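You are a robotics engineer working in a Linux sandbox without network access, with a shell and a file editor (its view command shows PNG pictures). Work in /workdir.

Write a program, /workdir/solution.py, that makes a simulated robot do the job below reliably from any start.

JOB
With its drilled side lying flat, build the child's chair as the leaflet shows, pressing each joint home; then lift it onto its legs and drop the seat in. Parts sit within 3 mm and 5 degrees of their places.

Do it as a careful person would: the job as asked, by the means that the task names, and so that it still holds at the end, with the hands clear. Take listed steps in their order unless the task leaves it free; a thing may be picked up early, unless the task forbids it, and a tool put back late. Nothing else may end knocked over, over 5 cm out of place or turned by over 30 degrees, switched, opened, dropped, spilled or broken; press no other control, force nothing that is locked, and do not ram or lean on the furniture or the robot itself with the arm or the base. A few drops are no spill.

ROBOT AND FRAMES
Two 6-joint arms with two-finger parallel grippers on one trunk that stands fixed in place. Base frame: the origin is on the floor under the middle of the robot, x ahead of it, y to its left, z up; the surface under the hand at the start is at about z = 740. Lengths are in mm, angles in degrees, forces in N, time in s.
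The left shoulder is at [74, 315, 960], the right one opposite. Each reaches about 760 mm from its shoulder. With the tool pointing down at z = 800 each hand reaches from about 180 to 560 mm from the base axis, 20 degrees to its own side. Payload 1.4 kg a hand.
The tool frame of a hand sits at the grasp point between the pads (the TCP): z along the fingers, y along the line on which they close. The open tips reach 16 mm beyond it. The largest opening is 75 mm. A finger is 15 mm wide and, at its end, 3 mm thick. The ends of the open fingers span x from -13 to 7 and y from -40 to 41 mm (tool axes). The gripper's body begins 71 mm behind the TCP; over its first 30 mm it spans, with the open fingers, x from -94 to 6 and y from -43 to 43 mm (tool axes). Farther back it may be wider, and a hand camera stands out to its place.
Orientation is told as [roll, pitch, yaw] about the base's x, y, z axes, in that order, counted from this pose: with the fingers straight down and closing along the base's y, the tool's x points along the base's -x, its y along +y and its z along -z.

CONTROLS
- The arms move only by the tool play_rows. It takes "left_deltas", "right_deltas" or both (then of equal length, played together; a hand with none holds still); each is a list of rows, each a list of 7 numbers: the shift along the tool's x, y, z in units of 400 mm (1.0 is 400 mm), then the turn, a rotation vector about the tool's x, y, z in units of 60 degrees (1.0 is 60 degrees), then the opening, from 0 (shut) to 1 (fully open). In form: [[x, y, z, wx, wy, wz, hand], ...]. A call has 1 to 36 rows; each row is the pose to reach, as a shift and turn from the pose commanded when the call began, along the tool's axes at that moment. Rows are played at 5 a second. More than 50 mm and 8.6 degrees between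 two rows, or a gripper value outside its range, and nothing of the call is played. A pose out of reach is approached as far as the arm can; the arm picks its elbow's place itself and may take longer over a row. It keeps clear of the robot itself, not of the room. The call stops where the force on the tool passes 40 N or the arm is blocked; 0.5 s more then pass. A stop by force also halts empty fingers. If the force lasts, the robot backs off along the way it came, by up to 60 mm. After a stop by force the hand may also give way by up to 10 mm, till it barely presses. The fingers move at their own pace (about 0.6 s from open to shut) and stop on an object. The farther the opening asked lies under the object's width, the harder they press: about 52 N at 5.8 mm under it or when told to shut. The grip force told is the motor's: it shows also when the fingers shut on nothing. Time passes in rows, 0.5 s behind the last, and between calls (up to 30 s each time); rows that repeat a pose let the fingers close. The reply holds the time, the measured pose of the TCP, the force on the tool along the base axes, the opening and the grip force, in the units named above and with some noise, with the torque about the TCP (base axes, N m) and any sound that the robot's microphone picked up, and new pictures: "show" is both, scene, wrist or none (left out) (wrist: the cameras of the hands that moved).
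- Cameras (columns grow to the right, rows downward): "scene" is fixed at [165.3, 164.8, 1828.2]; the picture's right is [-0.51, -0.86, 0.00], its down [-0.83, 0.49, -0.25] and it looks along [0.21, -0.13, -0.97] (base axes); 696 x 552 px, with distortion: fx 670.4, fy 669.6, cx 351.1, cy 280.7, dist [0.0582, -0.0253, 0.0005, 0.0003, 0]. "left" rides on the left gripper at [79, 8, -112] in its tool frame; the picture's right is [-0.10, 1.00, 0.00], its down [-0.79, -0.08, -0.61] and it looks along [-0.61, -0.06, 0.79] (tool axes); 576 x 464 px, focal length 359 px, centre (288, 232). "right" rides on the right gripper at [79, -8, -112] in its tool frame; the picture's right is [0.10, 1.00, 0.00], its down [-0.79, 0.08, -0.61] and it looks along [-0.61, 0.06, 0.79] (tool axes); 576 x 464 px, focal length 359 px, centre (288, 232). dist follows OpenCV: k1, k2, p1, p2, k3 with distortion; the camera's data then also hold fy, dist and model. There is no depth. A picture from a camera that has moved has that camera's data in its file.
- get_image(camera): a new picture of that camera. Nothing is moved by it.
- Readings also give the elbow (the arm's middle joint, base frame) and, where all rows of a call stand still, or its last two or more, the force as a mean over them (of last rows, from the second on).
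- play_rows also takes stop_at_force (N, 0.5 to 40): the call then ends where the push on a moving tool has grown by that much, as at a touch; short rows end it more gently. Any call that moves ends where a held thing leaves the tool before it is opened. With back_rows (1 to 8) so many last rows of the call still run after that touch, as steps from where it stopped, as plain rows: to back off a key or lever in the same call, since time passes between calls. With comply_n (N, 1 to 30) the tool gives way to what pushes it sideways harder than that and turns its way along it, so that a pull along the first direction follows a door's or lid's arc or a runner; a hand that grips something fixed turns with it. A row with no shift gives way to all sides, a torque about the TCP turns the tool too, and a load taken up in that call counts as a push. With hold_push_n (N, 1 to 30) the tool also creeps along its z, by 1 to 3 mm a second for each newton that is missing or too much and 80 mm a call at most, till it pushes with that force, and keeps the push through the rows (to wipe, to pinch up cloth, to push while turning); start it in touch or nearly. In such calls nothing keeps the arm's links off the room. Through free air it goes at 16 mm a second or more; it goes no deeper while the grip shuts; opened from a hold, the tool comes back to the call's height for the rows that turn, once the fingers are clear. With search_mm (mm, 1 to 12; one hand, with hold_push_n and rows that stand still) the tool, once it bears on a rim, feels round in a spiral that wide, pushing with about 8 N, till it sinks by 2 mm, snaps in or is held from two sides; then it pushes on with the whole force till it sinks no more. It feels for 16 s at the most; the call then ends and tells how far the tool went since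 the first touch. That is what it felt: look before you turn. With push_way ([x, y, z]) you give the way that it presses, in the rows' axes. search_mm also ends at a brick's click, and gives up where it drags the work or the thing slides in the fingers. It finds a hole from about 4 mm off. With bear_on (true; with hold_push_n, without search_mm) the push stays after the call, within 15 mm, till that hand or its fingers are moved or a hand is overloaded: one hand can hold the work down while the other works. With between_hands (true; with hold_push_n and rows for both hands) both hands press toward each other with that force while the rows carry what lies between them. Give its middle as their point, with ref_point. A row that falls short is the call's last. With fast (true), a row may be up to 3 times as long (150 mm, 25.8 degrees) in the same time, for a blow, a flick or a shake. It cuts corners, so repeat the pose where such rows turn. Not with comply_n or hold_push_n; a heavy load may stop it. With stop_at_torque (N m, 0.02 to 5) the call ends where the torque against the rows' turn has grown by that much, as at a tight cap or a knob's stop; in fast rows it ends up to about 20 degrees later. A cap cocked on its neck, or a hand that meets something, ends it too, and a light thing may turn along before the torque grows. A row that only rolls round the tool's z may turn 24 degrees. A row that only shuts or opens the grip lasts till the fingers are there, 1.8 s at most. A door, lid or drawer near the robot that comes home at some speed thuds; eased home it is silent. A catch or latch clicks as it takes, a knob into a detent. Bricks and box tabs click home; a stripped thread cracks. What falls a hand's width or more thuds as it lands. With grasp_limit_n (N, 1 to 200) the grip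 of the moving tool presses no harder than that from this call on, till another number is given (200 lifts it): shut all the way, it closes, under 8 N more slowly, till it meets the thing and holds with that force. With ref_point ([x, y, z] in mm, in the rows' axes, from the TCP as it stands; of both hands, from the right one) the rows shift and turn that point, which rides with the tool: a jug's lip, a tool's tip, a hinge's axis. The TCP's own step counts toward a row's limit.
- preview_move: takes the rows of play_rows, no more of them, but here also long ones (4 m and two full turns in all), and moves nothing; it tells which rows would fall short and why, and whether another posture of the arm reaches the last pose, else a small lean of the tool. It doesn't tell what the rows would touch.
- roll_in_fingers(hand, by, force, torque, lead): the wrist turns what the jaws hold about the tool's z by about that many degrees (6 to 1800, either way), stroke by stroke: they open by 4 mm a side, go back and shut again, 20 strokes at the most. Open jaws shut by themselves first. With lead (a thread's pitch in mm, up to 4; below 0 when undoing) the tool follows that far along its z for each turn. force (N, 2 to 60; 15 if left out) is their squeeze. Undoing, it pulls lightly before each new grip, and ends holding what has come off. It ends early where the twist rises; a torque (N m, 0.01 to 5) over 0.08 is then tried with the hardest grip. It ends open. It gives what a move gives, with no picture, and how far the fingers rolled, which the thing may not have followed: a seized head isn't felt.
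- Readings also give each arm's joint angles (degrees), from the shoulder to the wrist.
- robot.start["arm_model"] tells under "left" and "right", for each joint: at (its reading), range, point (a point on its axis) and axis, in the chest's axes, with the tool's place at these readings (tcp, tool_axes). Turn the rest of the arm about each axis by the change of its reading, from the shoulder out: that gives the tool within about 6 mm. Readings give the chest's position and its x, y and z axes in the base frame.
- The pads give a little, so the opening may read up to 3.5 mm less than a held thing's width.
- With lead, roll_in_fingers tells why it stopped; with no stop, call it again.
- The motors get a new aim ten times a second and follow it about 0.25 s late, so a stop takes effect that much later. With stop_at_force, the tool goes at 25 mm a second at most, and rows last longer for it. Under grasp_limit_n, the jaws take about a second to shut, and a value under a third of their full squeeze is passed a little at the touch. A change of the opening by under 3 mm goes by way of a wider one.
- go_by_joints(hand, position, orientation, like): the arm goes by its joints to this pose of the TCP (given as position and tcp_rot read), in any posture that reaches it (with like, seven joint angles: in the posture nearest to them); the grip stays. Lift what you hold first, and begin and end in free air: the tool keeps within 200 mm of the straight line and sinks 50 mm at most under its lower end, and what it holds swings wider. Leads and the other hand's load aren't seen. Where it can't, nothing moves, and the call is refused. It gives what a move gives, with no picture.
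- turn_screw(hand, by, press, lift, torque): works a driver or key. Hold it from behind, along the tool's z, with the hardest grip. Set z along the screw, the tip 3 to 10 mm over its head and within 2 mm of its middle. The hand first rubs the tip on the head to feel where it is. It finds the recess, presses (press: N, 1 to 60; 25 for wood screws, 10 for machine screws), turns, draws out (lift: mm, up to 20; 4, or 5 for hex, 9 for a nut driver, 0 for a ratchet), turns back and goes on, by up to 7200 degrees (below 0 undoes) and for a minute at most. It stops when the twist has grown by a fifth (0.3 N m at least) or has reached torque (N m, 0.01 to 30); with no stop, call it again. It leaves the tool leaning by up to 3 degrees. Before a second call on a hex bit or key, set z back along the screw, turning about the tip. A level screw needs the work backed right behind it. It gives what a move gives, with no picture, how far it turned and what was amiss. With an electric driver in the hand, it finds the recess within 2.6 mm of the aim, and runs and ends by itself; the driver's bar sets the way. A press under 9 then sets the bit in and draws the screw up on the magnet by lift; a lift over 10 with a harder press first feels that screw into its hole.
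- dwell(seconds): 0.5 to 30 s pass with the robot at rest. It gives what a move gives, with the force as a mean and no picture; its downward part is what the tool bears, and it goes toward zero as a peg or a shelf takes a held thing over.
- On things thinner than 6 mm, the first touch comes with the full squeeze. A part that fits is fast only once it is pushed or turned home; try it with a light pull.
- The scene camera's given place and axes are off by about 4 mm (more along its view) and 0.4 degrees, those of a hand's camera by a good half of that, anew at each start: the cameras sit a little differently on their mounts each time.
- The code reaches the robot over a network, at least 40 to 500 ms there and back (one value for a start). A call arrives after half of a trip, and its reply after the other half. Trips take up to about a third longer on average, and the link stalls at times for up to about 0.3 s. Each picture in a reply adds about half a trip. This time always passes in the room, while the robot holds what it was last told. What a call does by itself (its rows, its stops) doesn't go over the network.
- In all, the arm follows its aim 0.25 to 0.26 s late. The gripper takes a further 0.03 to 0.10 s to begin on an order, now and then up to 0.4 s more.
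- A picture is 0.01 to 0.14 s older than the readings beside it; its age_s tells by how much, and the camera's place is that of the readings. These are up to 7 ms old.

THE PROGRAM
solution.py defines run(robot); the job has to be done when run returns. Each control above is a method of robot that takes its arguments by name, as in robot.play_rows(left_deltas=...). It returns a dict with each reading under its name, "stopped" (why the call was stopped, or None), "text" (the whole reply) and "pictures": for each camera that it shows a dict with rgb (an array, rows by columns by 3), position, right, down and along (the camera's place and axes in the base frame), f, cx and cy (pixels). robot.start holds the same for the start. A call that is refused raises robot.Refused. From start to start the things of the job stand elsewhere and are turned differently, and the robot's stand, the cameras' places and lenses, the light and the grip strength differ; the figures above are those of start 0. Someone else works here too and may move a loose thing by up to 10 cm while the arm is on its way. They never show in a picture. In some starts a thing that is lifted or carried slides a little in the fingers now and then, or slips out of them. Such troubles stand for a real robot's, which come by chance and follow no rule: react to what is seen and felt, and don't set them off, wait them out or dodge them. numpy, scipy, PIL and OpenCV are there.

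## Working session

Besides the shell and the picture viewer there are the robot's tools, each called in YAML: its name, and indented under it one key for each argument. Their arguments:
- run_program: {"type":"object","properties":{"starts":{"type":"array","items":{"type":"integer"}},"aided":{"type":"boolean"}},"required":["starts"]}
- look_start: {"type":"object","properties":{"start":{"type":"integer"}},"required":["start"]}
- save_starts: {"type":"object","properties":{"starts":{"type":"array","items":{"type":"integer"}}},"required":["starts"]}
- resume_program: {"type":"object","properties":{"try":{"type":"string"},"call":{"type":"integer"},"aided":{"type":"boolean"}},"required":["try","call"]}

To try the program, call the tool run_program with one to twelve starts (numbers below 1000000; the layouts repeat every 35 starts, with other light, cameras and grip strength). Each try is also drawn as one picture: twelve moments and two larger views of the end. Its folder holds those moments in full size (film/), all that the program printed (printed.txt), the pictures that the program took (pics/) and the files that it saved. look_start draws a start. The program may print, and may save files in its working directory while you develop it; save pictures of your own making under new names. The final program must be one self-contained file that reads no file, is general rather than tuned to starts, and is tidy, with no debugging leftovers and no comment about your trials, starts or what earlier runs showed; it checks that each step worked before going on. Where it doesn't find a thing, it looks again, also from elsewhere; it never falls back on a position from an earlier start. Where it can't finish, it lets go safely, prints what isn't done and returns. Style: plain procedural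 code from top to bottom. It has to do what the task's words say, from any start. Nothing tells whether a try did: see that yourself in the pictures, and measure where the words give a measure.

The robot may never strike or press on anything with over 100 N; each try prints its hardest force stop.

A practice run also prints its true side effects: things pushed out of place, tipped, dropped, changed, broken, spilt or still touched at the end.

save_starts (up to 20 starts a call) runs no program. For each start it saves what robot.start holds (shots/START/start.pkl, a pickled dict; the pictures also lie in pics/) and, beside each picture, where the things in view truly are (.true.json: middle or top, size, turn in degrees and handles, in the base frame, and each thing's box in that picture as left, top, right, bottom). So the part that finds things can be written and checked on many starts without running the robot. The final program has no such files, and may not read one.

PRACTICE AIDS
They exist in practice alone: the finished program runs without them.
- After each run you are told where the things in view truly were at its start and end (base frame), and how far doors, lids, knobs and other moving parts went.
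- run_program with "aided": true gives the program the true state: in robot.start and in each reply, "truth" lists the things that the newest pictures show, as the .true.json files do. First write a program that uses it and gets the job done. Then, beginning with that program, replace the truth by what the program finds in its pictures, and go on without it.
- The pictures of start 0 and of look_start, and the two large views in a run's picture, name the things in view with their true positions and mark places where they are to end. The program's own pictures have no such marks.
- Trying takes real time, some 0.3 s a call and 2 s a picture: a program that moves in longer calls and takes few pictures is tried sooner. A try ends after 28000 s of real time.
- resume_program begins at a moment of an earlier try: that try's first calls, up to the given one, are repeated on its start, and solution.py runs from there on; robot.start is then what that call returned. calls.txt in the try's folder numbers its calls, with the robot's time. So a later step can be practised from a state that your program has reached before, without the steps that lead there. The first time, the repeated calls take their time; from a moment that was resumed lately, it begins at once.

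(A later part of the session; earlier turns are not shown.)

```bash
cd /workdir; ls; wc -l src/*.py dev/*.py; cat src/a_geometry.py src/b_arm.py
```

```text
__pycache__
dev
pics
runs
shots
solution.py
src
start0
v
   137 src/a_geometry.py
    99 src/b_arm.py
   169 src/c_belief.py
   261 src/d_vision.py
   121 src/d_zfind.py
   221 src/e_motion.py
   171 src/f_look.py
   233 src/g_handle.py
   213 src/h_build.py
    18 dev/c1.py
    16 dev/dims.py
    57 dev/e1.py
    35 dev/e2.py
    33 dev/e3.py
    39 dev/e4.py
    23 dev/e5.py
    12 dev/e6.py
     5 dev/e7.py
    24 dev/e8.py
     6 dev/e9.py
    28 dev/eb.py
    50 dev/f1.py
    42 dev/f2.py
    29 dev/f2b.py
    39 dev/f3.py
    38 dev/f4.py
    39 dev/fake.py
    23 dev/g1.py
    15 dev/h1.py
    16 dev/k0.py
    69 dev/kin.py
     9 dev/l1.py
    27 dev/l2.py
    11 dev/layouts.py
     9 dev/mont.py
     5 dev/off.py
    19 dev/r1.py
    20 dev/r2.py
    25 dev/sim.py
    26 dev/t1.py
    25 dev/t2.py
    34 dev/t3.py
     7 dev/t4.py
    50 dev/trace.py
   111 dev/vis0.py
  2659 total
"""Builds the child's chair on its side, stands it on its legs and drops the seat in.

One Kalman filter holds the places of all parts and the errors of the arms and cameras. It is
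fed by matching the parts' outlines with the edges in the pictures. Lengths are mm, angles rad.
"""
import itertools

import cv2
import numpy as np
from scipy.spatial import ConvexHull
from scipy.spatial.transform import Rotation

DEG = np.pi / 180
TABLE = 740.0
UP = np.array([0.0, 0.0, 1.0])
RANDOM = np.random.default_rng(0)


class Mishap(Exception):
    """A step did not work out."""


# ---------------------------------------------------------------- geometry


def rot(axis, angle):
    c, s = np.cos(angle), np.sin(angle)
    if axis == 0:
        return np.array([[1, 0, 0], [0, c, -s], [0, s, c]])
    if axis == 1:
        return np.array([[c, 0, s], [0, 1, 0], [-s, 0, c]])
    return np.array([[c, -s, 0], [s, c, 0], [0, 0, 1]])


def pose(R, p=(0, 0, 0)):
    T = np.eye(4)
    T[:3, :3], T[:3, 3] = R, p
    return T


def shift(x, y, z):
    T = np.eye(4)
    T[:3, 3] = x, y, z
    return T


def turns(n):
    """A full turn about z in n equal steps."""
    return [pose(rot(2, 2 * np.pi * k / n)) for k in range(n)]


def inv(T):
    return pose(T[:3, :3].T, -T[:3, :3].T @ T[:3, 3])


def apply(T, points):
    return np.asarray(points, float) @ T[:3, :3].T + T[:3, 3]


def twist(v):
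    """The pose that a shift v[:3] and a rotation vector v[3:] make."""
    return pose(cv2.Rodrigues(np.array(v[3:], float))[0], v[:3])


def untwist(T):
    return np.r_[T[:3, 3], Rotation.from_matrix(T[:3, :3]).as_rotvec()]


def adjoint(T):
    """Carries a small motion from the frame T into the frame that T is given in."""
    x, y, z = T[:3, 3]
    A = np.zeros((6, 6))
    A[:3, :3] = A[3:, 3:] = T[:3, :3]
    A[:3, 3:] = np.array([[0, -z, y], [z, 0, -x], [-y, x, 0]]) @ T[:3, :3]
    return A


def apart(A, B):
    """Distance and angle between two poses."""
    v = untwist(inv(A) @ B)
    return np.linalg.norm(v[:3]), np.linalg.norm(v[3:])


def heading(T):
    return np.arctan2(T[1, 0], T[0, 0])


def wrapped(angle, period=2 * np.pi):
    return (angle + period / 2) % period - period / 2


# ---------------------------------------------------------------- shapes

MAT, DARK, PALE, CARD, OTHER = range(5)


def solid(corners, colour):
    """A convex body: its faces, its edges and points strung along these."""
    corners = np.array(corners, float)
    planes = np.unique(ConvexHull(corners).equations.round(5) + 0.0, axis=0)
    on = np.abs(corners @ planes[:, :3].T + planes[:, 3]) < 0.03
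    edges, points = [], []
    for a, b in itertools.combinations(range(len(planes)), 2):
        ends = np.flatnonzero(on[:, a] & on[:, b])
        if len(ends) == 2:
            p, q = corners[ends]
            edges.append((*ends, a, b))
            points.append(np.linspace(p, q, min(int(np.linalg.norm(q - p) / 7), 60) + 2))
    middle = corners.mean(0)
    return {"corners": corners, "planes": planes, "edges": np.array(edges), "colour": colour,
            "points": np.unique(np.vstack(points), axis=0), "middle": middle,
            "radius": np.linalg.norm(corners - middle, axis=1).max()}


def box(x, y, z, colour=OTHER):
    """Each extent is a pair of limits or half a width."""
    return solid(list(itertools.product(*[e if np.ndim(e) else (-e, e) for e in (x, y, z)])), colour)


def turned(profile, colour, x=0, y=0):
    """A round body from (radius, height) pairs."""
    return solid([(x + r * np.cos(a), y + r * np.sin(a), z)
                  for r, z in profile for a in np.arange(12) * np.pi / 6], colour)


# A side frame: x from the feet to the top of the back, y towards the chair's front.
FRAME = [box(200, (-110, -82.1), 9, DARK), box((-200, -10), (82.1, 110), 9, DARK),
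         box((-46.1, -10.1), 82.1, (-7, 8.1), PALE), box((-154.8, -135.2), 82.1, (-7.8, 7.2), DARK)]
HOLES = np.array([(-28, 96), (-28, -96), (-115, 96), (-115, -96), (85, -96), (168, -96)], float)
RAIL_WIDTHS = (36, 36, 18, 18, 48, 48)
RAILS = {w: [box(w / 2, 9, 110, PALE if w == 36 else DARK)] for w in RAIL_WIDTHS}
DOWEL = [turned([(3, -20), (4.05, -18.5), (4.05, 18.5), (3, 20)], PALE)]
SOCKETS = np.array(list(itertools.product((-45, 0, 45), (-48, -16, 16, 48))), float)
TRAY = [box(65, 68, (3.5, 4.8), CARD)] + [turned([(9, 4), (9, 21)], CARD, x, y) for x, y in SOCKETS]
# The seat: x towards the chair's back, the origin in the middle of its top.
SEAT = [box((-112, 83.5), 128, (-9, 0), PALE), box((83.5, 112), 108, (-9, 0), PALE)]

# ---------------------------------------------------------------- the arms

SIDE = {"left": 1, "right": -1}
PARTNER = {"left": "right", "right": "left"}
AXES = (2, 1, 1, 1, 0, 2)
LOW = np.array([-148, -88, 22, -88, -88, -118]) * DEG
HIGH = np.array([148, 118, 175, 88, 88, 118]) * DEG
STIFFNESS = np.array([80, 80, 80, 10, 10, 10]) * 1000.0
TCP = np.array([44, 0, 166.3])
MASSES = ((1, 1.3, (0, 0, 132)), (2, 0.9, (-55, 0, 122)), (3, 0.45, (-30, 0, 55)),
          (4, 0.35, (0, 0, 10)), (5, 0.6, (10, 0, 75)))
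LINKS = {1: [box(36, 36, (0, 230)), box(45, 48, (215, 305))],
         2: [box((-95, -25), 36, (-30, 280))],
         3: [box((-72, 32), 34, (-32, 42)), box((-102, 32), 32, (42, 106))],
         6: [box((-76, -12), 32, (-196, -101)), box((-94, 6), 48, (-101, -69)), box((-16, 80), 14, (-132, -114)),
             box((70, 104), 24, (-138, -104))]}
FINGERS = {s: [solid([(x, s * y, z) for x, z, thick in ((7, 16, 2.5), (-4, 16, 2.5), (7, -15, 7.5), (-30, -15, 7.5))
                      for y in (0, thick)], OTHER),
               solid([(x, s * y, z) for x, z, thick in ((7, -15, 7.5), (-30, -15, 7.5), (7, -53, 24), (-66, -53, 24),
                                                        (7, -69, 24), (-80, -69, 24)) for y in (0, thick)], OTHER)]
           for s in (-1, 1)}
FINGERS[-1].append(box((-10, 8), (0, 38), (-76, -63)))
TRUNK = [box((-80, 160), 450, (825, 872)), box((-90, -10), 40, (872, 1700))]


def shoulder(hand):
    return np.array([60.0, 300 * SIDE[hand], 960])


def chain(hand, q):
    """The frames of the six links and of the tool."""
    frames = [pose(rot(2, q[0]), shoulder(hand))]
    for k, offset in enumerate(((20, 0, 0), (0, 0, 264), (-60, 0, 245), (0, 0, 74), (0, 0, 0)), 1):
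        frames.append(frames[-1] @ pose(rot(AXES[k], q[k]), offset))
    return frames + [frames[-1] @ shift(*TCP)]


def forward(hand, q):
    return chain(hand, q)[6]


def inverse(hand, T):
    """Joint angles for a tool pose; a pose too far away gives a stretched elbow."""
    w = T[:3, 3] - T[:3, :3] @ TCP - shoulder(hand)
    swing = np.arctan2(w[1], w[0])
    M = rot(2, -swing) @ T[:3, :3]
    pitch = np.arctan2(M[0, 2], M[2, 2]) % (2 * np.pi)
    r, h = np.hypot(w[0], w[1]) - 20 - 74 * np.sin(pitch), w[2] - 74 * np.cos(pitch)
    fore = np.hypot(60, 245)
    bend = np.arccos(np.clip((r * r + h * h - 264 ** 2 - fore ** 2) / (2 * 264 * fore), -1, 1))
    upper = np.arctan2(r, h) - np.arctan2(fore * np.sin(bend), 264 + fore * np.cos(bend))
    elbow = bend + np.arctan2(60, 245)
    return np.array([swing, upper, elbow, pitch - upper - elbow,
                     -np.arcsin(np.clip(M[1, 2], -1, 1)), np.arctan2(M[1, 0], M[1, 1])])


def leeway(q):
    """How far the joint nearest to its end is from it."""
    return min((q - LOW).min(), (HIGH - q).min())


def screws(frames):
    """The small motion about the base's origin that each joint makes, as columns."""
    frames = np.array(frames[:6])
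    axes, points = frames[np.arange(6), :3, AXES].T, frames[:, :3, 3].T
    return np.vstack([points[[1, 2, 0]] * axes[[2, 0, 1]] - points[[2, 0, 1]] * axes[[1, 2, 0]], axes])


def torques(frames, point, force):
    return screws(frames).T @ np.r_[force, np.cross(point, force)]


def error_terms(hand, q, slack):
    """The true joint angles are the readings plus these terms times an arm's unknowns:
    offset, sag, backlash, scale error and a remainder that changes from move to move."""
    frames = chain(hand, q)
    motions, weight = screws(frames), np.zeros(6)
    for k, kg, centre in MASSES:
        x, y, _ = apply(frames[k], centre)
        weight[:k + 1] += kg * 0.00981 * np.dot((-1, -y, x), motions[2:5, :k + 1])
    return np.tile(np.eye(6), 5) * np.concatenate([np.ones(6), weight, np.clip(slack + weight / 0.05, -1, 1), q, np.ones(6)])


def camera_mount(hand):
    s = SIDE[hand]
    axes = [[-0.0975 * s, 0.9952, 0], [-0.7869, -0.0771 * s, -0.6123], [-0.6094, -0.0597 * s, 0.7906]]
    return pose(Rotation.from_matrix(np.transpose(axes)).as_matrix(), (79.1, 7.8 * s, -111.5))


def tool_pose(point, yaw, lean, roll=0.0):
    """Lean 0 points the fingers down, a quarter turn points them level along yaw."""
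    return pose(rot(2, yaw) @ rot(1, np.pi - lean) @ rot(2, roll), point)


def bearing(hand, point):
    d = point - shoulder(hand)
    return np.arctan2(d[1], d[0])
```

```bash
cd /workdir; cat src/c_belief.py src/d_vision.py
```

```text
# ---------------------------------------------------------------- what is known

THINGS = {}
ARMS = {}
LENSES = {}
BELIEF = {"mean": np.zeros(0), "cov": np.zeros((0, 0))}
WOBBLE = np.array([0.06, 0.04, 0.05, 0.12, 0.1, 0.1]) * DEG


def spread(mm, degrees):
    return np.r_[np.broadcast_to(mm, 3), np.broadcast_to(degrees, 3) * DEG]


def lying(mm, degrees):
    return spread((mm, mm, 0.1), (0.03, 0.03, degrees))


def add_unknowns(sigma):
    n = len(BELIEF["mean"])
    BELIEF["mean"] = np.pad(BELIEF["mean"], (0, len(sigma)))
    BELIEF["cov"] = np.pad(BELIEF["cov"], (0, len(sigma)))
    BELIEF["cov"][n:, n:] = np.diag(np.square(sigma))
    return slice(n, n + len(sigma))


def true_joints(hand, q, slack=0.0):
    return q + error_terms(hand, q, slack) @ BELIEF["mean"][ARMS[hand]["at"]]


def where(name):
    """The pose in the base frame of a thing, a hand or a camera."""
    if name is None:
        return np.eye(4)
    if name in ARMS:
        arm = ARMS[name]
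        return where(name + " base") @ forward(name, arm["q"] + arm["terms"] @ BELIEF["mean"][arm["at"]])
    thing = THINGS[name]
    return where(thing["parent"]) @ thing["T"] @ twist(BELIEF["mean"][thing["at"]])


def sensitivity(name):
    """How a pose moves, about the base's origin, with each unknown."""
    if name is None:
        return np.zeros((6, len(BELIEF["mean"])))
    if name in ARMS:
        arm = ARMS[name]
        J = sensitivity(name + " base")
        frames = chain(name, arm["q"] + arm["terms"] @ BELIEF["mean"][arm["at"]])
        J[:, arm["at"]] += adjoint(where(name + " base")) @ screws(frames) @ arm["terms"]
        return J
    J = sensitivity(THINGS[name]["parent"])
    J[:, THINGS[name]["at"]] += adjoint(where(name))
    return J


def loosen(name, sigma, frame=None):
    """Allows for an unknown motion of a thing, along and about the axes of a frame."""
    T, at = where(name), THINGS[name]["at"]
    A = adjoint(inv(T) @ (shift(*T[:3, 3]) if frame is None else frame)) * sigma
    BELIEF["cov"][at, at] += A @ A.T


def put(name, T, sigma, parent=None, solids=()):
    """Enters a thing at a pose relative to its parent, forgetting where it was."""
    if name not in THINGS:
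        THINGS[name] = {"at": add_unknowns(np.zeros(6)), "solids": solids}
    at = THINGS[name]["at"]
    THINGS[name].update(T=T, parent=parent, lost=False)
    BELIEF["mean"][at] = BELIEF["cov"][at] = BELIEF["cov"][:, at] = 0
    loosen(name, sigma)


def attach(name, parent):
    """From now on the thing moves with this parent."""
    T, thing = where(name), THINGS[name]
    A = adjoint(inv(T)) @ (sensitivity(name) - sensitivity(parent))
    BELIEF["cov"][thing["at"]] = A @ BELIEF["cov"]
    BELIEF["cov"][:, thing["at"]] = BELIEF["cov"] @ A.T
    thing.update(T=inv(where(parent)) @ T, parent=parent)


def relabel(name, S):
    """Turns the frame of a symmetric thing within the thing."""
    A, at = adjoint(inv(S)), THINGS[name]["at"]
    BELIEF["cov"][at] = A @ BELIEF["cov"][at]
    BELIEF["cov"][:, at] = BELIEF["cov"][:, at] @ A.T
    THINGS[name]["T"] = THINGS[name]["T"] @ S


def doubt(name, other, point):
    """The standard deviations of a point of one thing relative to another, along the base's axes."""
    J = (adjoint(shift(*-point)) @ (sensitivity(name) - sensitivity(other)))[:3]
    return np.sqrt(np.abs(np.diag(J @ BELIEF["cov"] @ J.T)))


def rides_on(name, carrier):
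    while name in THINGS and name != carrier:
        name = THINGS[name]["parent"]
    return name == carrier


def bodies():
    return [name for name, thing in THINGS.items() if thing["solids"] and not thing["lost"]]


def parts_known():
    return [name for name in bodies() if THINGS[name]["solids"][0]["colour"] != OTHER]


def arm_shapes(hand, q, gap):
    """The (pose, solids) pairs of an arm at these true joint angles; the gripper's body comes first."""
    base = where(hand + " base")
    frames = [base @ T for T in chain(hand, q)]
    return ([(frames[k], LINKS[k]) for k in (6, 3, 2, 1)]
            + [(frames[6] @ shift(0, s * gap / 2, 0), FINGERS[s]) for s in (-1, 1)])


def present_arm(hand):
    arm = ARMS[hand]
    return arm_shapes(hand, arm["q"] + arm["terms"] @ BELIEF["mean"][arm["at"]], arm["gap"])


def joints_for(hand, T):
    """The joint readings at which the tool truly has this pose."""
    q = inverse(hand, inv(where(hand + " base")) @ T)
    return 2 * q - true_joints(hand, q)


def read_pose(reply, hand):
    R = Rotation.from_euler("xyz", reply[hand + "_tcp_rot"], degrees=True).as_matrix()
    return pose(R @ rot(1, np.pi), reply[hand + "_position"])


def take_readings(reply):
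    for hand, arm in ARMS.items():
        q = inverse(hand, read_pose(reply, hand))
        moved = q - arm["q"]
        keep = np.exp(-np.abs(moved).max() / (15 * DEG)) * (0.8 if np.abs(moved).max() > 0.3 * DEG else 0.97)
        last = slice(arm["at"].stop - 6, arm["at"].stop)
        BELIEF["mean"][last] *= keep
        BELIEF["cov"][last] *= keep
        BELIEF["cov"][:, last] *= keep
        BELIEF["cov"][last, last] += np.diag(WOBBLE ** 2) * (1 - keep ** 2)
        slack = np.clip(arm["slack"] - moved / (0.13 * DEG), -1, 1)
        arm.update(q=q, slack=slack, terms=error_terms(hand, q, slack), gap=reply[hand + "_finger_gap"],
                   force=np.array(reply.get(hand + "_mean force", reply[hand + "_force"])))


def begin_belief(start):
    scene = start["pictures"]["scene"]
    axes = Rotation.from_matrix(np.transpose([scene["right"], scene["down"], scene["along"]])).as_matrix()
    put("scene camera", pose(axes, scene["position"]), spread(5, 0.4))
    put("trunk", np.eye(4), np.zeros(6), solids=TRUNK)
    for hand in SIDE:
        q = inverse(hand, read_pose(start, hand))
        sigma = np.r_[1, 1, 1, 2.5, 2.5, 2.5, 0, 0.06, 0.06, 0.4, 0.4, 0.4, [0.08] * 6, [0.25] * 6] * DEG
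        at = add_unknowns(np.r_[sigma, WOBBLE])
        BELIEF["mean"][at][12:18] = np.array([0.13, 0, 0, 0.1, 0.05, 0.05]) * DEG
        ARMS[hand] = {"at": at, "q": q, "aim": q, "slack": np.zeros(6), "bias": np.zeros(6), "opening": 75.0,
                      "holds": None, "burden": (np.zeros(3), 0.0)}
        put(hand + " base", np.eye(4), np.zeros(6))
        loosen(hand + " base", spread(6, (0.5, 0.5, 0.1)), shift(*shoulder(hand)))
    take_readings(start)
    for hand in SIDE:
        put(hand + " camera", camera_mount(hand), spread(1.8, 0.15), hand)
    for camera in ("scene", "left", "right"):
        LENSES[camera] = {"at": add_unknowns([0.002, 0.4, 0.3]), "mat": None}


# ---------------------------------------------------------------- seeing

FINGER_EDGES = np.array([[(7, 2.93, 9.2), (7, 6.51, -10.82)], [(7, 9.23, -18.48), (7, 21.17, -46.93)],
                         [(-44.2, 1.48, -30.29), (-26.27, 0.25, -10.71)]])


def above(x, limit, softness):
    return 0.5 + 0.5 * np.tanh((x - limit) / softness)


def sorted_pixels(camera, rgb):
    """Sorts the pixels by their colour relative to the green mat's."""
    logs = np.log(cv2.GaussianBlur(rgb, (0, 0), 0.9) + 6)
    tones = np.dstack([logs.mean(2), logs[..., 0] - logs[..., 1], logs[..., 1] - logs[..., 2]])
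    lens, few = LENSES[camera], tones[::3, ::3].reshape(-1, 3)
    if lens["mat"] is None:
        green = few[(few[:, 2] - few[:, 1] > 0.22) & (few[:, 2] > -0.02)]
    else:
        green = few[(np.abs(few - lens["mat"]) < (0.7, 0.05, 0.06)).all(1)]
    if len(green) > 1500 or lens["mat"] is None:
        lens["mat"] = np.r_[np.percentile(green[:, 0], 60), np.median(green[:, 1:], axis=0)]
    light, red, yellow = np.moveaxis(tones - lens["mat"].astype(np.float32), 2, 0)
    mat = (1 - above(red, 0.085, 0.04)) * above(light, -1.05, 0.15)
    pale = above(red + yellow, 0.23, 0.06) * (1 - mat) * above(light, -0.95, 0.15)
    dark = (1 - mat) * (1 - pale) * above(-light, 0.5, 0.15)
    wood = pale * above(red + yellow, 0.37, 0.04)
    return {"rgb": rgb, "kinds": np.dstack([1 - mat, dark, pale, wood]), "green": mat * (np.abs(yellow) < 0.1)}


def make_view(camera, picture):
    view = {"camera": camera, "f": np.array([picture["f"], picture.get("fy", picture["f"])]),
            "dist": picture.get("dist", np.zeros(5)), "centre": np.array([picture["cx"], picture["cy"]]) - 0.5,
            "T": where(camera + " camera"), **sorted_pixels(camera, picture["rgb"].astype(np.float32))}
    rows, columns = view["rgb"].shape[:2]
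    pixels = np.dstack(np.meshgrid(np.arange(3.5, columns, 8), np.arange(3.5, rows, 8)))
    rays = np.dstack([(pixels - view["centre"]) / view["f"], np.ones(pixels.shape[:2])])
    rays[..., :2] += (pixels - project(view, rays)) / view["f"]
    robot = present_arm("left") + present_arm("right") + [(np.eye(4), TRUNK)]
    met = np.isfinite(cast(robot, view["T"][:3, 3], rays.reshape(-1, 3) @ view["T"][:3, :3].T)[0])
    view["hidden"] = cv2.resize(grown(met.reshape(rays.shape[:2]), 1).astype(np.uint8), (columns, rows)) > 0
    return view


def project(view, points):
    x, y = points[..., 0] / points[..., 2], points[..., 1] / points[..., 2]
    k1, k2, p1, p2, k3 = view["dist"]
    r = x * x + y * y
    s = 1 + r * (k1 + r * (k2 + r * k3)) + BELIEF["mean"][LENSES[view["camera"]]["at"]][0]
    return view["centre"] + view["f"] * np.stack([x * s + 2 * p1 * x * y + p2 * (r + 2 * x * x),
                                                  y * s + p1 * (r + 2 * y * y) + 2 * p2 * x * y], -1)


def in_picture(view, points):
    ahead = (points[..., 2] > 30) & (np.abs(points[..., :2]).max(-1) < points[..., 2])
    pixels = project(view, np.where(ahead[..., None], points, 1))
    return ahead & (pixels > 5).all(-1) & (pixels < np.array(view["rgb"].shape[1::-1]) - 6).all(-1), pixels


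def sample(image, pixels):
    return cv2.remap(image, pixels.astype(np.float32), None, cv2.INTER_LINEAR, borderMode=cv2.BORDER_REPLICATE)


def cast(shapes, eye, rays):
    """For each ray: at what multiple of its length it first meets a solid, and that solid's colour."""
    depth, colour = np.full(len(rays), np.inf), np.full(len(rays), MAT)
    units = rays / np.linalg.norm(rays, axis=1)[:, None]
    for T, solids in shapes:
        local_eye = apply(inv(T), eye)
        for s in solids:
            to = apply(T, s["middle"]) - eye
            beside = to @ to - s["radius"] ** 2
            near = np.flatnonzero(units @ to > np.sqrt(beside)) if beside > 0 else np.arange(len(rays))
            rate = (s["planes"][:, :3] @ T[:3, :3].T) @ rays[near].T + 1e-12
            t = -(s["planes"][:, :3] @ local_eye + s["planes"][:, 3])[:, None] / rate
            enter, leave = np.where(rate < 0, t, -np.inf).max(0), np.where(rate > 0, t, np.inf).min(0)
            hit = (enter < leave) & (enter > 0) & (enter < depth[near])
            depth[near[hit]], colour[near[hit]] = enter[hit], s["colour"]
    return depth, colour


def edge_points(name, eye, focal):
    """Rows of point, direction, colour and weight along the edges of a thing that face the eye."""
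    rows = []
    for s in THINGS[name]["solids"]:
        if s["colour"] == OTHER:
            continue
        facing = (s["planes"][:, :3] @ eye + s["planes"][:, 3] > 0)[s["edges"][:, 2:]].sum(1)
        p, q = s["corners"][s["edges"][(facing == 1) | (facing == 2) & (len(s["planes"]) == 6), :2].T]
        length = np.linalg.norm(q - p, axis=1)
        pixels = length * focal / np.maximum(np.linalg.norm((p + q) / 2 - eye, axis=1), 120)
        counts = (pixels / np.clip(pixels / 12, 3, 7)).astype(int) + 1
        k = np.repeat(np.arange(len(p)), counts)
        t = (np.arange(len(k)) - (np.cumsum(counts) - counts)[k] + 0.5) / counts[k]
        rows.append(np.c_[p[k] + t[:, None] * (q - p)[k], ((q - p) / length[:, None])[k], np.full(len(k), s["colour"]),
                          (np.minimum(pixels / 8, np.sqrt(pixels / 8)) / counts)[k]])
    return np.vstack(rows)


def outline(view, names):
    """The points of these things at which the picture should show a change of colour."""
    camera = where(view["camera"] + " camera")
    rows = []
    for k, name in enumerate(names):
        M = inv(camera) @ where(name)
        E = edge_points(name, inv(M)[:3, 3], view["f"][0])
        rows.append(np.c_[apply(M, E[:, :3]), E[:, 3:6] @ M[:3, :3].T, E[:, 6:], np.full(len(E), k)])
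    E = np.vstack(rows)
    E = E[in_picture(view, E[:, :3])[0]]
    X = E[:, :3]
    pixels = project(view, X)
    normals = (project(view, X + E[:, 3:6]) - pixels)[:, ::-1] * (1, -1)
    normals /= np.linalg.norm(normals, axis=1)[:, None] + 1e-9
    aside = np.pad(normals, ((0, 0), (0, 1))) * X[:, 2:] / view["f"][0]
    rays = np.vstack([X + k * aside for k in (0, -3, -0.2, 0.2, 3, -6, 6)]) @ camera[:3, :3].T
    shapes = [(where(n), THINGS[n]["solids"]) for n in bodies() if n != "room"] + present_arm("left") + present_arm("right")
    depth, colour = (a.reshape(7, -1) for a in cast(shapes, camera[:3, 3], rays))
    own = colour == E[:, 6]
    beyond = np.where(own[2], colour[3], colour[2])
    good = ((depth[0] > 1 - 0.5 / X[:, 2]) & (colour[1] == colour[2]) & (colour[3] == colour[4]) & (own[2] != own[3])
            & (colour != OTHER).all(0) & ((E[:, 6] != CARD) | (beyond == MAT)))
    normals[own[3]] *= -1
    kind = np.where(E[:, 6] == DARK, 1, np.where(beyond == CARD, 3, 2))
    found = {"X": X, "pixels": pixels, "normals": normals, "kind": kind, "weight": E[:, 7], "owner": E[:, 8].astype(int)}
    return {key: value[good] for key, value in found.items()}


def pixel_rates(view, X, ways):
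    """How far points move in the picture, along the given ways, with a small motion in the camera's frame."""
    g = np.c_[ways, -(ways * X[:, :2]).sum(1) / X[:, 2]] * view["f"][0] / X[:, 2:]
    return np.c_[g, np.cross(X, g)]


def find_edges(view, pixels, normals, kind, reach):
    """How far along each normal the colour kind ends, and whether such an end was found."""
    t = np.arange(-2 * reach - 8, 2 * reach + 9) / 2
    lines = pixels[:, None] + t[:, None] * normals[:, None]
    along, each = (normals[:, ::-1] * (1, -1))[:, None], np.arange(len(pixels))
    own = sample(view["kinds"], lines)[each, :, kind]
    rgb = np.mean([sample(view["rgb"], lines + k * along) for k in (-1.5, -0.5, 0.5, 1.5)], axis=0)
    fit = own[:, 3:-13] * (1 - own[:, 13:-3])
    slope = np.linalg.norm(rgb[:, 10:-6] - rgb[:, 6:-10], axis=2)
    slope = np.minimum(slope / (slope * (fit > 0.3) + 1e-3).max(1)[:, None], 1)
    best = (np.minimum(fit, 0.5) * (0.5 + slope) * (1 - 0.3 * (t[8:-8] / reach) ** 2)).argmax(1)
    around = rgb[each[:, None], best[:, None] + np.arange(17)]
    change = around[:, 12:15].mean(1) - around[:, 2:5].mean(1)
    steep = np.einsum("ntc,nc->nt", around[:, 4:-2] - around[:, 2:-4], change)
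    steep = np.maximum(steep - 0.3 * steep.max(1)[:, None], 0)
    return t[best + 8] + steep @ np.arange(-2.5, 3, 0.5) / (steep.sum(1) + 1e-9), fit[each, best] > 0.3


def rough_match(view, line, root):
    """Tries random values of the unknowns, root @ z, and gives the z whose outline fits best."""
    some = RANDOM.permutation(len(line["X"]))[:260]
    X, pixels, normals, kind, owner = (line[key][some] for key in ("X", "pixels", "normals", "kind", "owner"))
    motion = root[:-3].reshape(-1, 6, root.shape[1])[owner]
    rates = np.stack([np.einsum("ni,nij->jn", pixel_rates(view, X, np.tile(way, (len(X), 1))), motion)
                      for way in np.eye(2)], -1)
    best, each = np.zeros((1, root.shape[1])), np.arange(len(X))
    for width, step in ((1.2, 6), (0.5, 5), (0.25, 4), (0.1, 3)):
        tries = np.repeat(best, 1500 // len(best), axis=0)
        tries = np.vstack([best, tries + width * RANDOM.normal(size=tries.shape) * RANDOM.uniform(0.3, 1.3, (len(tries), 1))])
        at = pixels + np.tensordot(tries, rates, 1)
        inside, outside = (sample(view["kinds"], at + s * step * normals)[:, each, kind] for s in (-1, 1))
        best = tries[np.argsort(-(inside * (1 - outside)).sum(1))[:12]]
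    return best[0]


def match(view, names):
    """Fits the unknowns to a picture. Gives the new mean and covariance and, for each thing in
    sight, the share of its outline that was found. The belief itself is left as it was."""
    prior, cov = BELIEF["mean"].copy(), BELIEF["cov"]
    camera, lens = view["camera"] + " camera", LENSES[view["camera"]]["at"]
    result, reach = (prior, cov, {}), None
    for round_ in range(7):
        line = outline(view, names)
        n = len(line["X"])
        if n < 6:
            break
        into, own = adjoint(inv(where(camera))), sensitivity(camera)
        G = np.vstack([into @ (sensitivity(name) - own) for name in names] + [np.eye(len(prior))[lens]])
        S = G @ cov @ G.T
        A = np.zeros((n, len(G)))
        A[np.arange(n)[:, None], 6 * line["owner"][:, None] + np.arange(6)] = pixel_rates(view, line["X"], line["normals"])
        A[:, -3:] = np.c_[((line["pixels"] - view["centre"]) * line["normals"]).sum(1), line["kind"] == 1, line["kind"] > 1]
        if reach is None:
            unsure = np.sqrt(np.percentile(((A @ S) * A).sum(1), 98))
            reach = int(np.clip(3 * unsure + 2, 4, 14))
            if unsure > 5:
                values, vectors = np.linalg.eigh(S)
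                values, vectors = values[values > 1e-11], vectors[:, values > 1e-11]
                z = rough_match(view, line, vectors * np.sqrt(values))
                BELIEF["mean"] = prior + cov @ G.T @ (vectors / np.sqrt(values)) @ z
                continue
        offsets, found = find_edges(view, line["pixels"], line["normals"], line["kind"], reach)
        offsets -= A[:, -2:] @ BELIEF["mean"][lens][1:]
        misfit, total = offsets, offsets + A @ G @ (BELIEF["mean"] - prior)
        noise = np.hypot(0.45, 0.15 * view["f"][0] / line["X"][:, 2])
        for k in range(8):
            w = found * line["weight"] / noise ** 2 / (1 + (misfit / np.maximum(reach / 1.5 ** k, 1.5 * noise)) ** 2) ** 2
            H = A.T @ (A * w[:, None])
            gain = np.linalg.inv(np.eye(len(S)) + H @ S)
            pull = gain @ (A.T @ (w * total))
            misfit = total - A @ S @ pull
        BELIEF["mean"] = prior + cov @ G.T @ pull
        hits = found & (np.abs(misfit) < 2.5 * noise)
        result = (BELIEF["mean"], cov - cov @ G.T @ gain @ H @ G @ cov,
                  {name: hits[line["owner"] == k].mean() for k, name in enumerate(names) if (line["owner"] == k).sum() >= 6})
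        if reach <= 4 and np.percentile(np.abs(offsets - misfit), 98) < 2:
            break
        reach = max(reach // 2, 3)
    BELIEF["mean"] = prior
    return result


def adopt(mean, cov):
    BELIEF.update(mean=mean, cov=(cov + cov.T) / 2)
    for thing in THINGS.values():
        thing["T"] = thing["T"] @ twist(mean[thing["at"]])
        mean[thing["at"]] = 0


def track(view, names=None):
    """Learns from the things that the picture shows about where they are expected.
    Gives the share of each one's outline that was found."""
    names, shares = names or parts_known(), {}
    while names:
        mean, cov, seen = match(view, names)
        shares.update(seen)
        poor = [name for name in seen if seen[name] < 0.5]
        if all(THINGS[name]["solids"] is DOWEL and THINGS[name]["parent"] not in ARMS for name in poor) and len(poor) < len(seen):
            adopt(mean, cov)
            break
        names = [name for name in seen if name not in poor]
    view["T"] = where(view["camera"] + " camera")
    trace_view(view, shares)  #DEV
    return shares


def sight_fingers(view):
    """Finds how a hand's camera sits on its mount from the outline of the fingers."""
    hand = view["camera"]
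    prior, cov, at = BELIEF["mean"].copy(), BELIEF["cov"], THINGS[hand + " camera"]["at"]
    lines = np.array([(np.linspace(a, b, 12)[::s] + (0, ARMS[hand]["gap"] / 2, 0)) * (1, s, 1)
                      for s in (-1, 1) for a, b in FINGER_EDGES])
    for reach in (18, 12, 8, 5, 3, 3):
        X = apply(inv(where(hand + " camera")) @ where(hand), lines)
        pixels = project(view, X)
        normals = np.repeat((pixels[:, -1] - pixels[:, 0])[:, ::-1] * (1, -1), 12, axis=0)
        normals /= np.linalg.norm(normals, axis=1)[:, None]
        offsets, found = find_edges(view, pixels.reshape(-1, 2), normals, np.zeros(len(normals), int), reach)
        A = -pixel_rates(view, X.reshape(-1, 3), normals)[found]
        noise = np.diag(0.6 * (1 + (offsets[found] * 4 / reach) ** 2))
        gain = cov[:, at] @ A.T @ np.linalg.inv(A @ cov[at, at] @ A.T + noise)
        BELIEF["mean"] = prior + gain @ (offsets[found] + A @ BELIEF["mean"][at])
    if (found & (np.abs(offsets) < 0.7)).sum() >= 30:
        adopt(BELIEF["mean"], cov - gain @ A @ cov[at])
        return True
    BELIEF["mean"] = prior
    return False
```

```bash
cd /workdir; cat src/e_motion.py
```

```text
# ---------------------------------------------------------------- keeping clear

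REST = {hand: np.array([60 * s, -25, 85, 70, 0, 0]) * DEG for hand, s in SIDE.items()}
LEVERS = np.array([550, 550, 450, 300, 250, 170])


def placed(shapes):
    """Solids with their poses and bounding boxes, ready for collision tests."""
    pairs = [(T, s) for T, solids in shapes for s in solids]
    corners = [apply(T, s["corners"]) for T, s in pairs]
    return pairs, np.array([c.min(0) for c in corners]).reshape(-1, 3), np.array([c.max(0) for c in corners]).reshape(-1, 3)


def gap_between(these, those, enough):
    """The least distance between two sets of placed solids, if it is under enough."""
    least = enough
    boxes = np.maximum(these[1][:, None] - those[2], those[1] - these[2][:, None]).max(2)
    for i, j in np.argwhere(boxes < enough):
        if boxes[i, j] < least and least > 0:
            (A, a), (B, b) = these[0][i], those[0][j]
            for M, points, planes in ((inv(B) @ A, a["points"], b["planes"]), (inv(A) @ B, b["points"], a["planes"])):
                planes = planes @ M
                least = min(least, (planes[:, :3] @ points.T + planes[:, 3:]).max(0).min())
    return least


def obstacles(hand, ignore="", partner=True):
    shapes = [(where(n), THINGS[n]["solids"]) for n in bodies() if not rides_on(n, ignore) and not rides_on(n, hand)]
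    return placed(shapes + (present_arm(PARTNER[hand]) if partner else []))


def cargo(carrier):
    """What rides on a hand or a part, the part included, in the carrier's frame."""
    back = inv(where(carrier))
    return [(back @ where(n), THINGS[n]["solids"]) for n in bodies() if rides_on(n, carrier)]


def clearance(hand, q, around, enough, load=(), opening=None):
    """How far the arm at these readings, with its load, stays from the obstacles and the table.
    The fingers and the load may come nearer than the rest, so they count as farther off."""
    if leeway(q) < 0 or np.linalg.norm(forward(hand, q)[:3, 3] - shoulder(hand)) < 180:
        return -1.0
    shapes = arm_shapes(hand, true_joints(hand, q), ARMS[hand]["gap"] if opening is None else opening)
    carried = [(shapes[0][0] @ T, solids) for T, solids in load]
    least = gap_between(placed(carried), placed(shapes[1:4]), enough) if carried else enough
    for mine, grace in ((placed(shapes[:4]), 0), (placed(shapes[4:] + carried), 7)):
        least = grace + gap_between(mine, around, min(least - grace, mine[1][:, 2].min() - TABLE))
        if least <= grace:
            return -1.0
    return least


def sweep(a, b):
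    """About how far the hand moves between two sets of joint angles."""
    return np.linalg.norm((b - a) * LEVERS, axis=-1)


def joint_line(a, b, step):
    return np.linspace(a, b, int(sweep(a, b) / step) + 2)


def connect(start, goal, free, hints, rounds):
    """Grows random trees of free joint angles from both ends till they meet. Gives the way, or None."""
    trees = [[[start]], [[goal]]]

    def grow(tree, target):
        way = tree[np.argmin(sweep(np.array([way[-1] for way in tree]), target))]
        for q in joint_line(way[-1], target, 20)[1:]:
            if not free(q):
                return way, False
            way = way + [q]
            tree.append(way)
        return way, True

    for k in range(rounds):
        mine, other = trees[k % 2], trees[1 - k % 2]
        target = mine[RANDOM.integers(len(mine))][-1] + RANDOM.normal(size=6) * RANDOM.choice((25, 80, 200)) / LEVERS
        size = len(mine)
        way, _ = grow(mine, np.clip(hints[k] if k < len(hints) else target, LOW + DEG, HIGH - DEG))
        if len(mine) > size:
            back, met = grow(other, way[-1])
            if met:
                return (way + back[-2::-1])[::1 - 2 * (k % 2)]
    return None


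def route(hand, goal):
    """Joint angles to pass through, so that the arm and its load get to the goal without touching."""
    start, around, load = np.clip(ARMS[hand]["q"], LOW, HIGH), obstacles(hand), cargo(hand)
    opening = max(ARMS[hand]["gap"], ARMS[hand]["opening"])
    ends = [(q, clearance(hand, q, around, 30, load, opening)) for q in (start, goal)]
    if ends[1][1] < 0:
        raise Mishap(f"the {hand} arm has no room where it is to go")

    def free(q):
        need = min([margin] + [room - 2 + margin / 200 * sweep(q, end) for end, room in ends])
        return need <= 0 or clearance(hand, q, around, max(need, 8), load, opening) >= need

    hints = [inverse(hand, shift(0, 0, height) @ forward(hand, q)) for height in (50, 120, 220) for q in (start, goal)]
    for margin, rounds in ((28, 250), (20, 500), (14, 1500)):
        way = connect(start, goal, free, [goal, start] + hints + [REST[hand]] * 2, rounds)
        if way:
            corners = [0]
            while corners[-1] < len(way) - 1:
                i = corners[-1]
                leaps = np.unique(np.geomspace(1, len(way) - 1 - i, 9).round().astype(int))[::-1]
                corners.append(next(i + n for n in leaps if n == 1 or all(map(free, RANDOM.permutation(joint_line(way[i], way[i + n], 20))))))
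            return [way[i] for i in corners[1:]]
    raise Mishap(f"the {hand} arm finds no free way")


# ---------------------------------------------------------------- moving

TREMOR = np.array([0.35, 0.75, -0.8, 0.55, -0.5, 0.55]) * DEG
HEARD = []


def rows_along(hand, way, pace):
    """Joint aims along a way, at most pace mm apart at the tool, setting off and arriving gently."""
    fine = np.vstack([joint_line(a, b, 20) for a, b in zip(way, way[1:])])
    poses = [forward(hand, q) for q in fine]
    steps = [max(d, a / DEG * 5.8) for d, a in map(apart, poses, poses[1:])]
    gone = np.r_[0, np.cumsum(steps)]
    n = int(gone[-1] / pace + min(2.5, gone[-1] / 8)) + 1
    speed = np.minimum(np.minimum(np.arange(n), np.arange(n)[::-1]) + 0.6, 2.5)
    return np.array([np.interp(np.cumsum(speed) / speed.sum() * gone[-1], gone, joint) for joint in fine.T]).T


def play(robot, aims, show="none", **options):
    """Plays joint aims for one hand or both. Gives the last reply; its "short" tells whether it ended early."""
    longest = max(len(rows) for rows in aims.values())
    for first in range(0, longest, 36):
        deltas = {}
        for hand, rows in aims.items():
            arm = ARMS[hand]
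            part = [rows[min(k, len(rows) - 1)] for k in range(first, min(first + 36, longest))]
            back = inv(forward(hand, arm["aim"]))
            deltas[hand + "_deltas"] = [(untwist(back @ forward(hand, q)) / spread(400, 60)).tolist() + [arm["opening"] / 75]
                                        for q in part]
            arm["aim"] = part[-1]
        reply = robot.play_rows(show=show if first + 36 >= longest else "none", **deltas, **options)
        take_readings(reply)
        HEARD.extend(["snap"] * reply["text"].count("snap"))
        reply["short"] = bool(reply["stopped"]) or "out of reach" in reply["text"]
        if reply["short"]:
            for hand in aims:
                ARMS[hand]["aim"] = ARMS[hand]["q"]
            break
    return reply


def aim_at(hand, q):
    """The aim at which the soft joints come to rest at these readings, under the hand's burden."""
    frames, (point, weight) = chain(hand, q), ARMS[hand]["burden"]
    return q + ARMS[hand]["bias"] + torques(frames, apply(frames[6], point), UP * weight) / STIFFNESS


def travel(robot, hand, goal, show="none"):
    for _ in range(3):
        way = [ARMS[hand]["aim"]] + [aim_at(hand, q) for q in route(hand, goal)]
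        rows = [q for leg in zip(way, way[1:]) for q in rows_along(hand, leg, 34 if ARMS[hand]["holds"] else 44)]
        reply = play(robot, {hand: rows + rows[-1:] * (show != "none")}, show)
        if not reply["short"]:
            return reply
    raise Mishap(f"the {hand} arm is held up on its way")


def park(robot, hand):
    if np.abs(ARMS[hand]["q"] - REST[hand]).max() > 5 * DEG:
        travel(robot, hand, REST[hand])


def straight(hand, T, pace):
    """Aims that take the tool straight to a pose, by about pace mm a row."""
    A = forward(hand, ARMS[hand]["aim"])
    v = untwist(inv(A) @ forward(hand, aim_at(hand, joints_for(hand, T))))
    n = int((np.linalg.norm(v[:3]) + 200 * np.linalg.norm(v[3:])) / pace) + 2
    return [inverse(hand, A @ twist(v * k / n)) for k in range(1, n + 1)]


def trembling(rows):
    """Adds a dying tremor, which works the joints loose from their friction."""
    sizes = [1.3] * len(rows) + [1.2, 1.1, 1.0, 0.8, 0]
    rows = rows + rows[-1:] * 5
    return [q + TREMOR * size * (-1) ** (len(rows) - k) for k, (q, size) in enumerate(zip(rows, sizes))]


def glide(robot, hand, T, show="none", pace=14):
    rows = straight(hand, T, pace)
    return play(robot, {hand: rows + rows[-1:] * (show != "none")}, show)


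def ease(robot, hand, T, show="none", learn=0.0, pace=7):
    """Goes straight and exactly to a pose. In free air it may learn from how far off the joints end."""
    goal = joints_for(hand, T)
    reply = play(robot, {hand: trembling(straight(hand, T, pace))}, show)
    if not reply["short"]:
        ARMS[hand]["bias"] = np.clip(ARMS[hand]["bias"] + learn * (goal - ARMS[hand]["q"]), -5 * DEG, 5 * DEG)
    note('ease', hand, where(hand)[:3, 3] - T[:3, 3], (ARMS[hand]['q'] - goal) / DEG, 'bias', ARMS[hand]['bias'] / DEG, 'F', ARMS[hand]['force'])  #DEV
    return reply


def set_jaws(robot, hand, opening):
    ARMS[hand]["opening"] = min(opening, 75)
    return play(robot, {hand: [ARMS[hand]["aim"]] * 2})


def press(robot, hand, point, force):
    """Presses straight down through a point that the hand or its load already touches, and lets up again."""
    arm = ARMS[hand]
    frames = chain(hand, arm["q"])
    give = torques(frames, apply(frames[6] @ inv(where(hand)), point), -UP * force) / STIFFNESS
    rest = arm["aim"]
    rows = list(rows_along(hand, [rest, rest + give], 25))
    play(robot, {hand: rows + rows[-1:] * 5})
    felt = arm["force"][2]
    note('press', force, arm['force'], where(hand)[:3, 3])  #DEV
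    play(robot, {hand: rows_along(hand, [arm["aim"], rest], 30)})
    return felt
```

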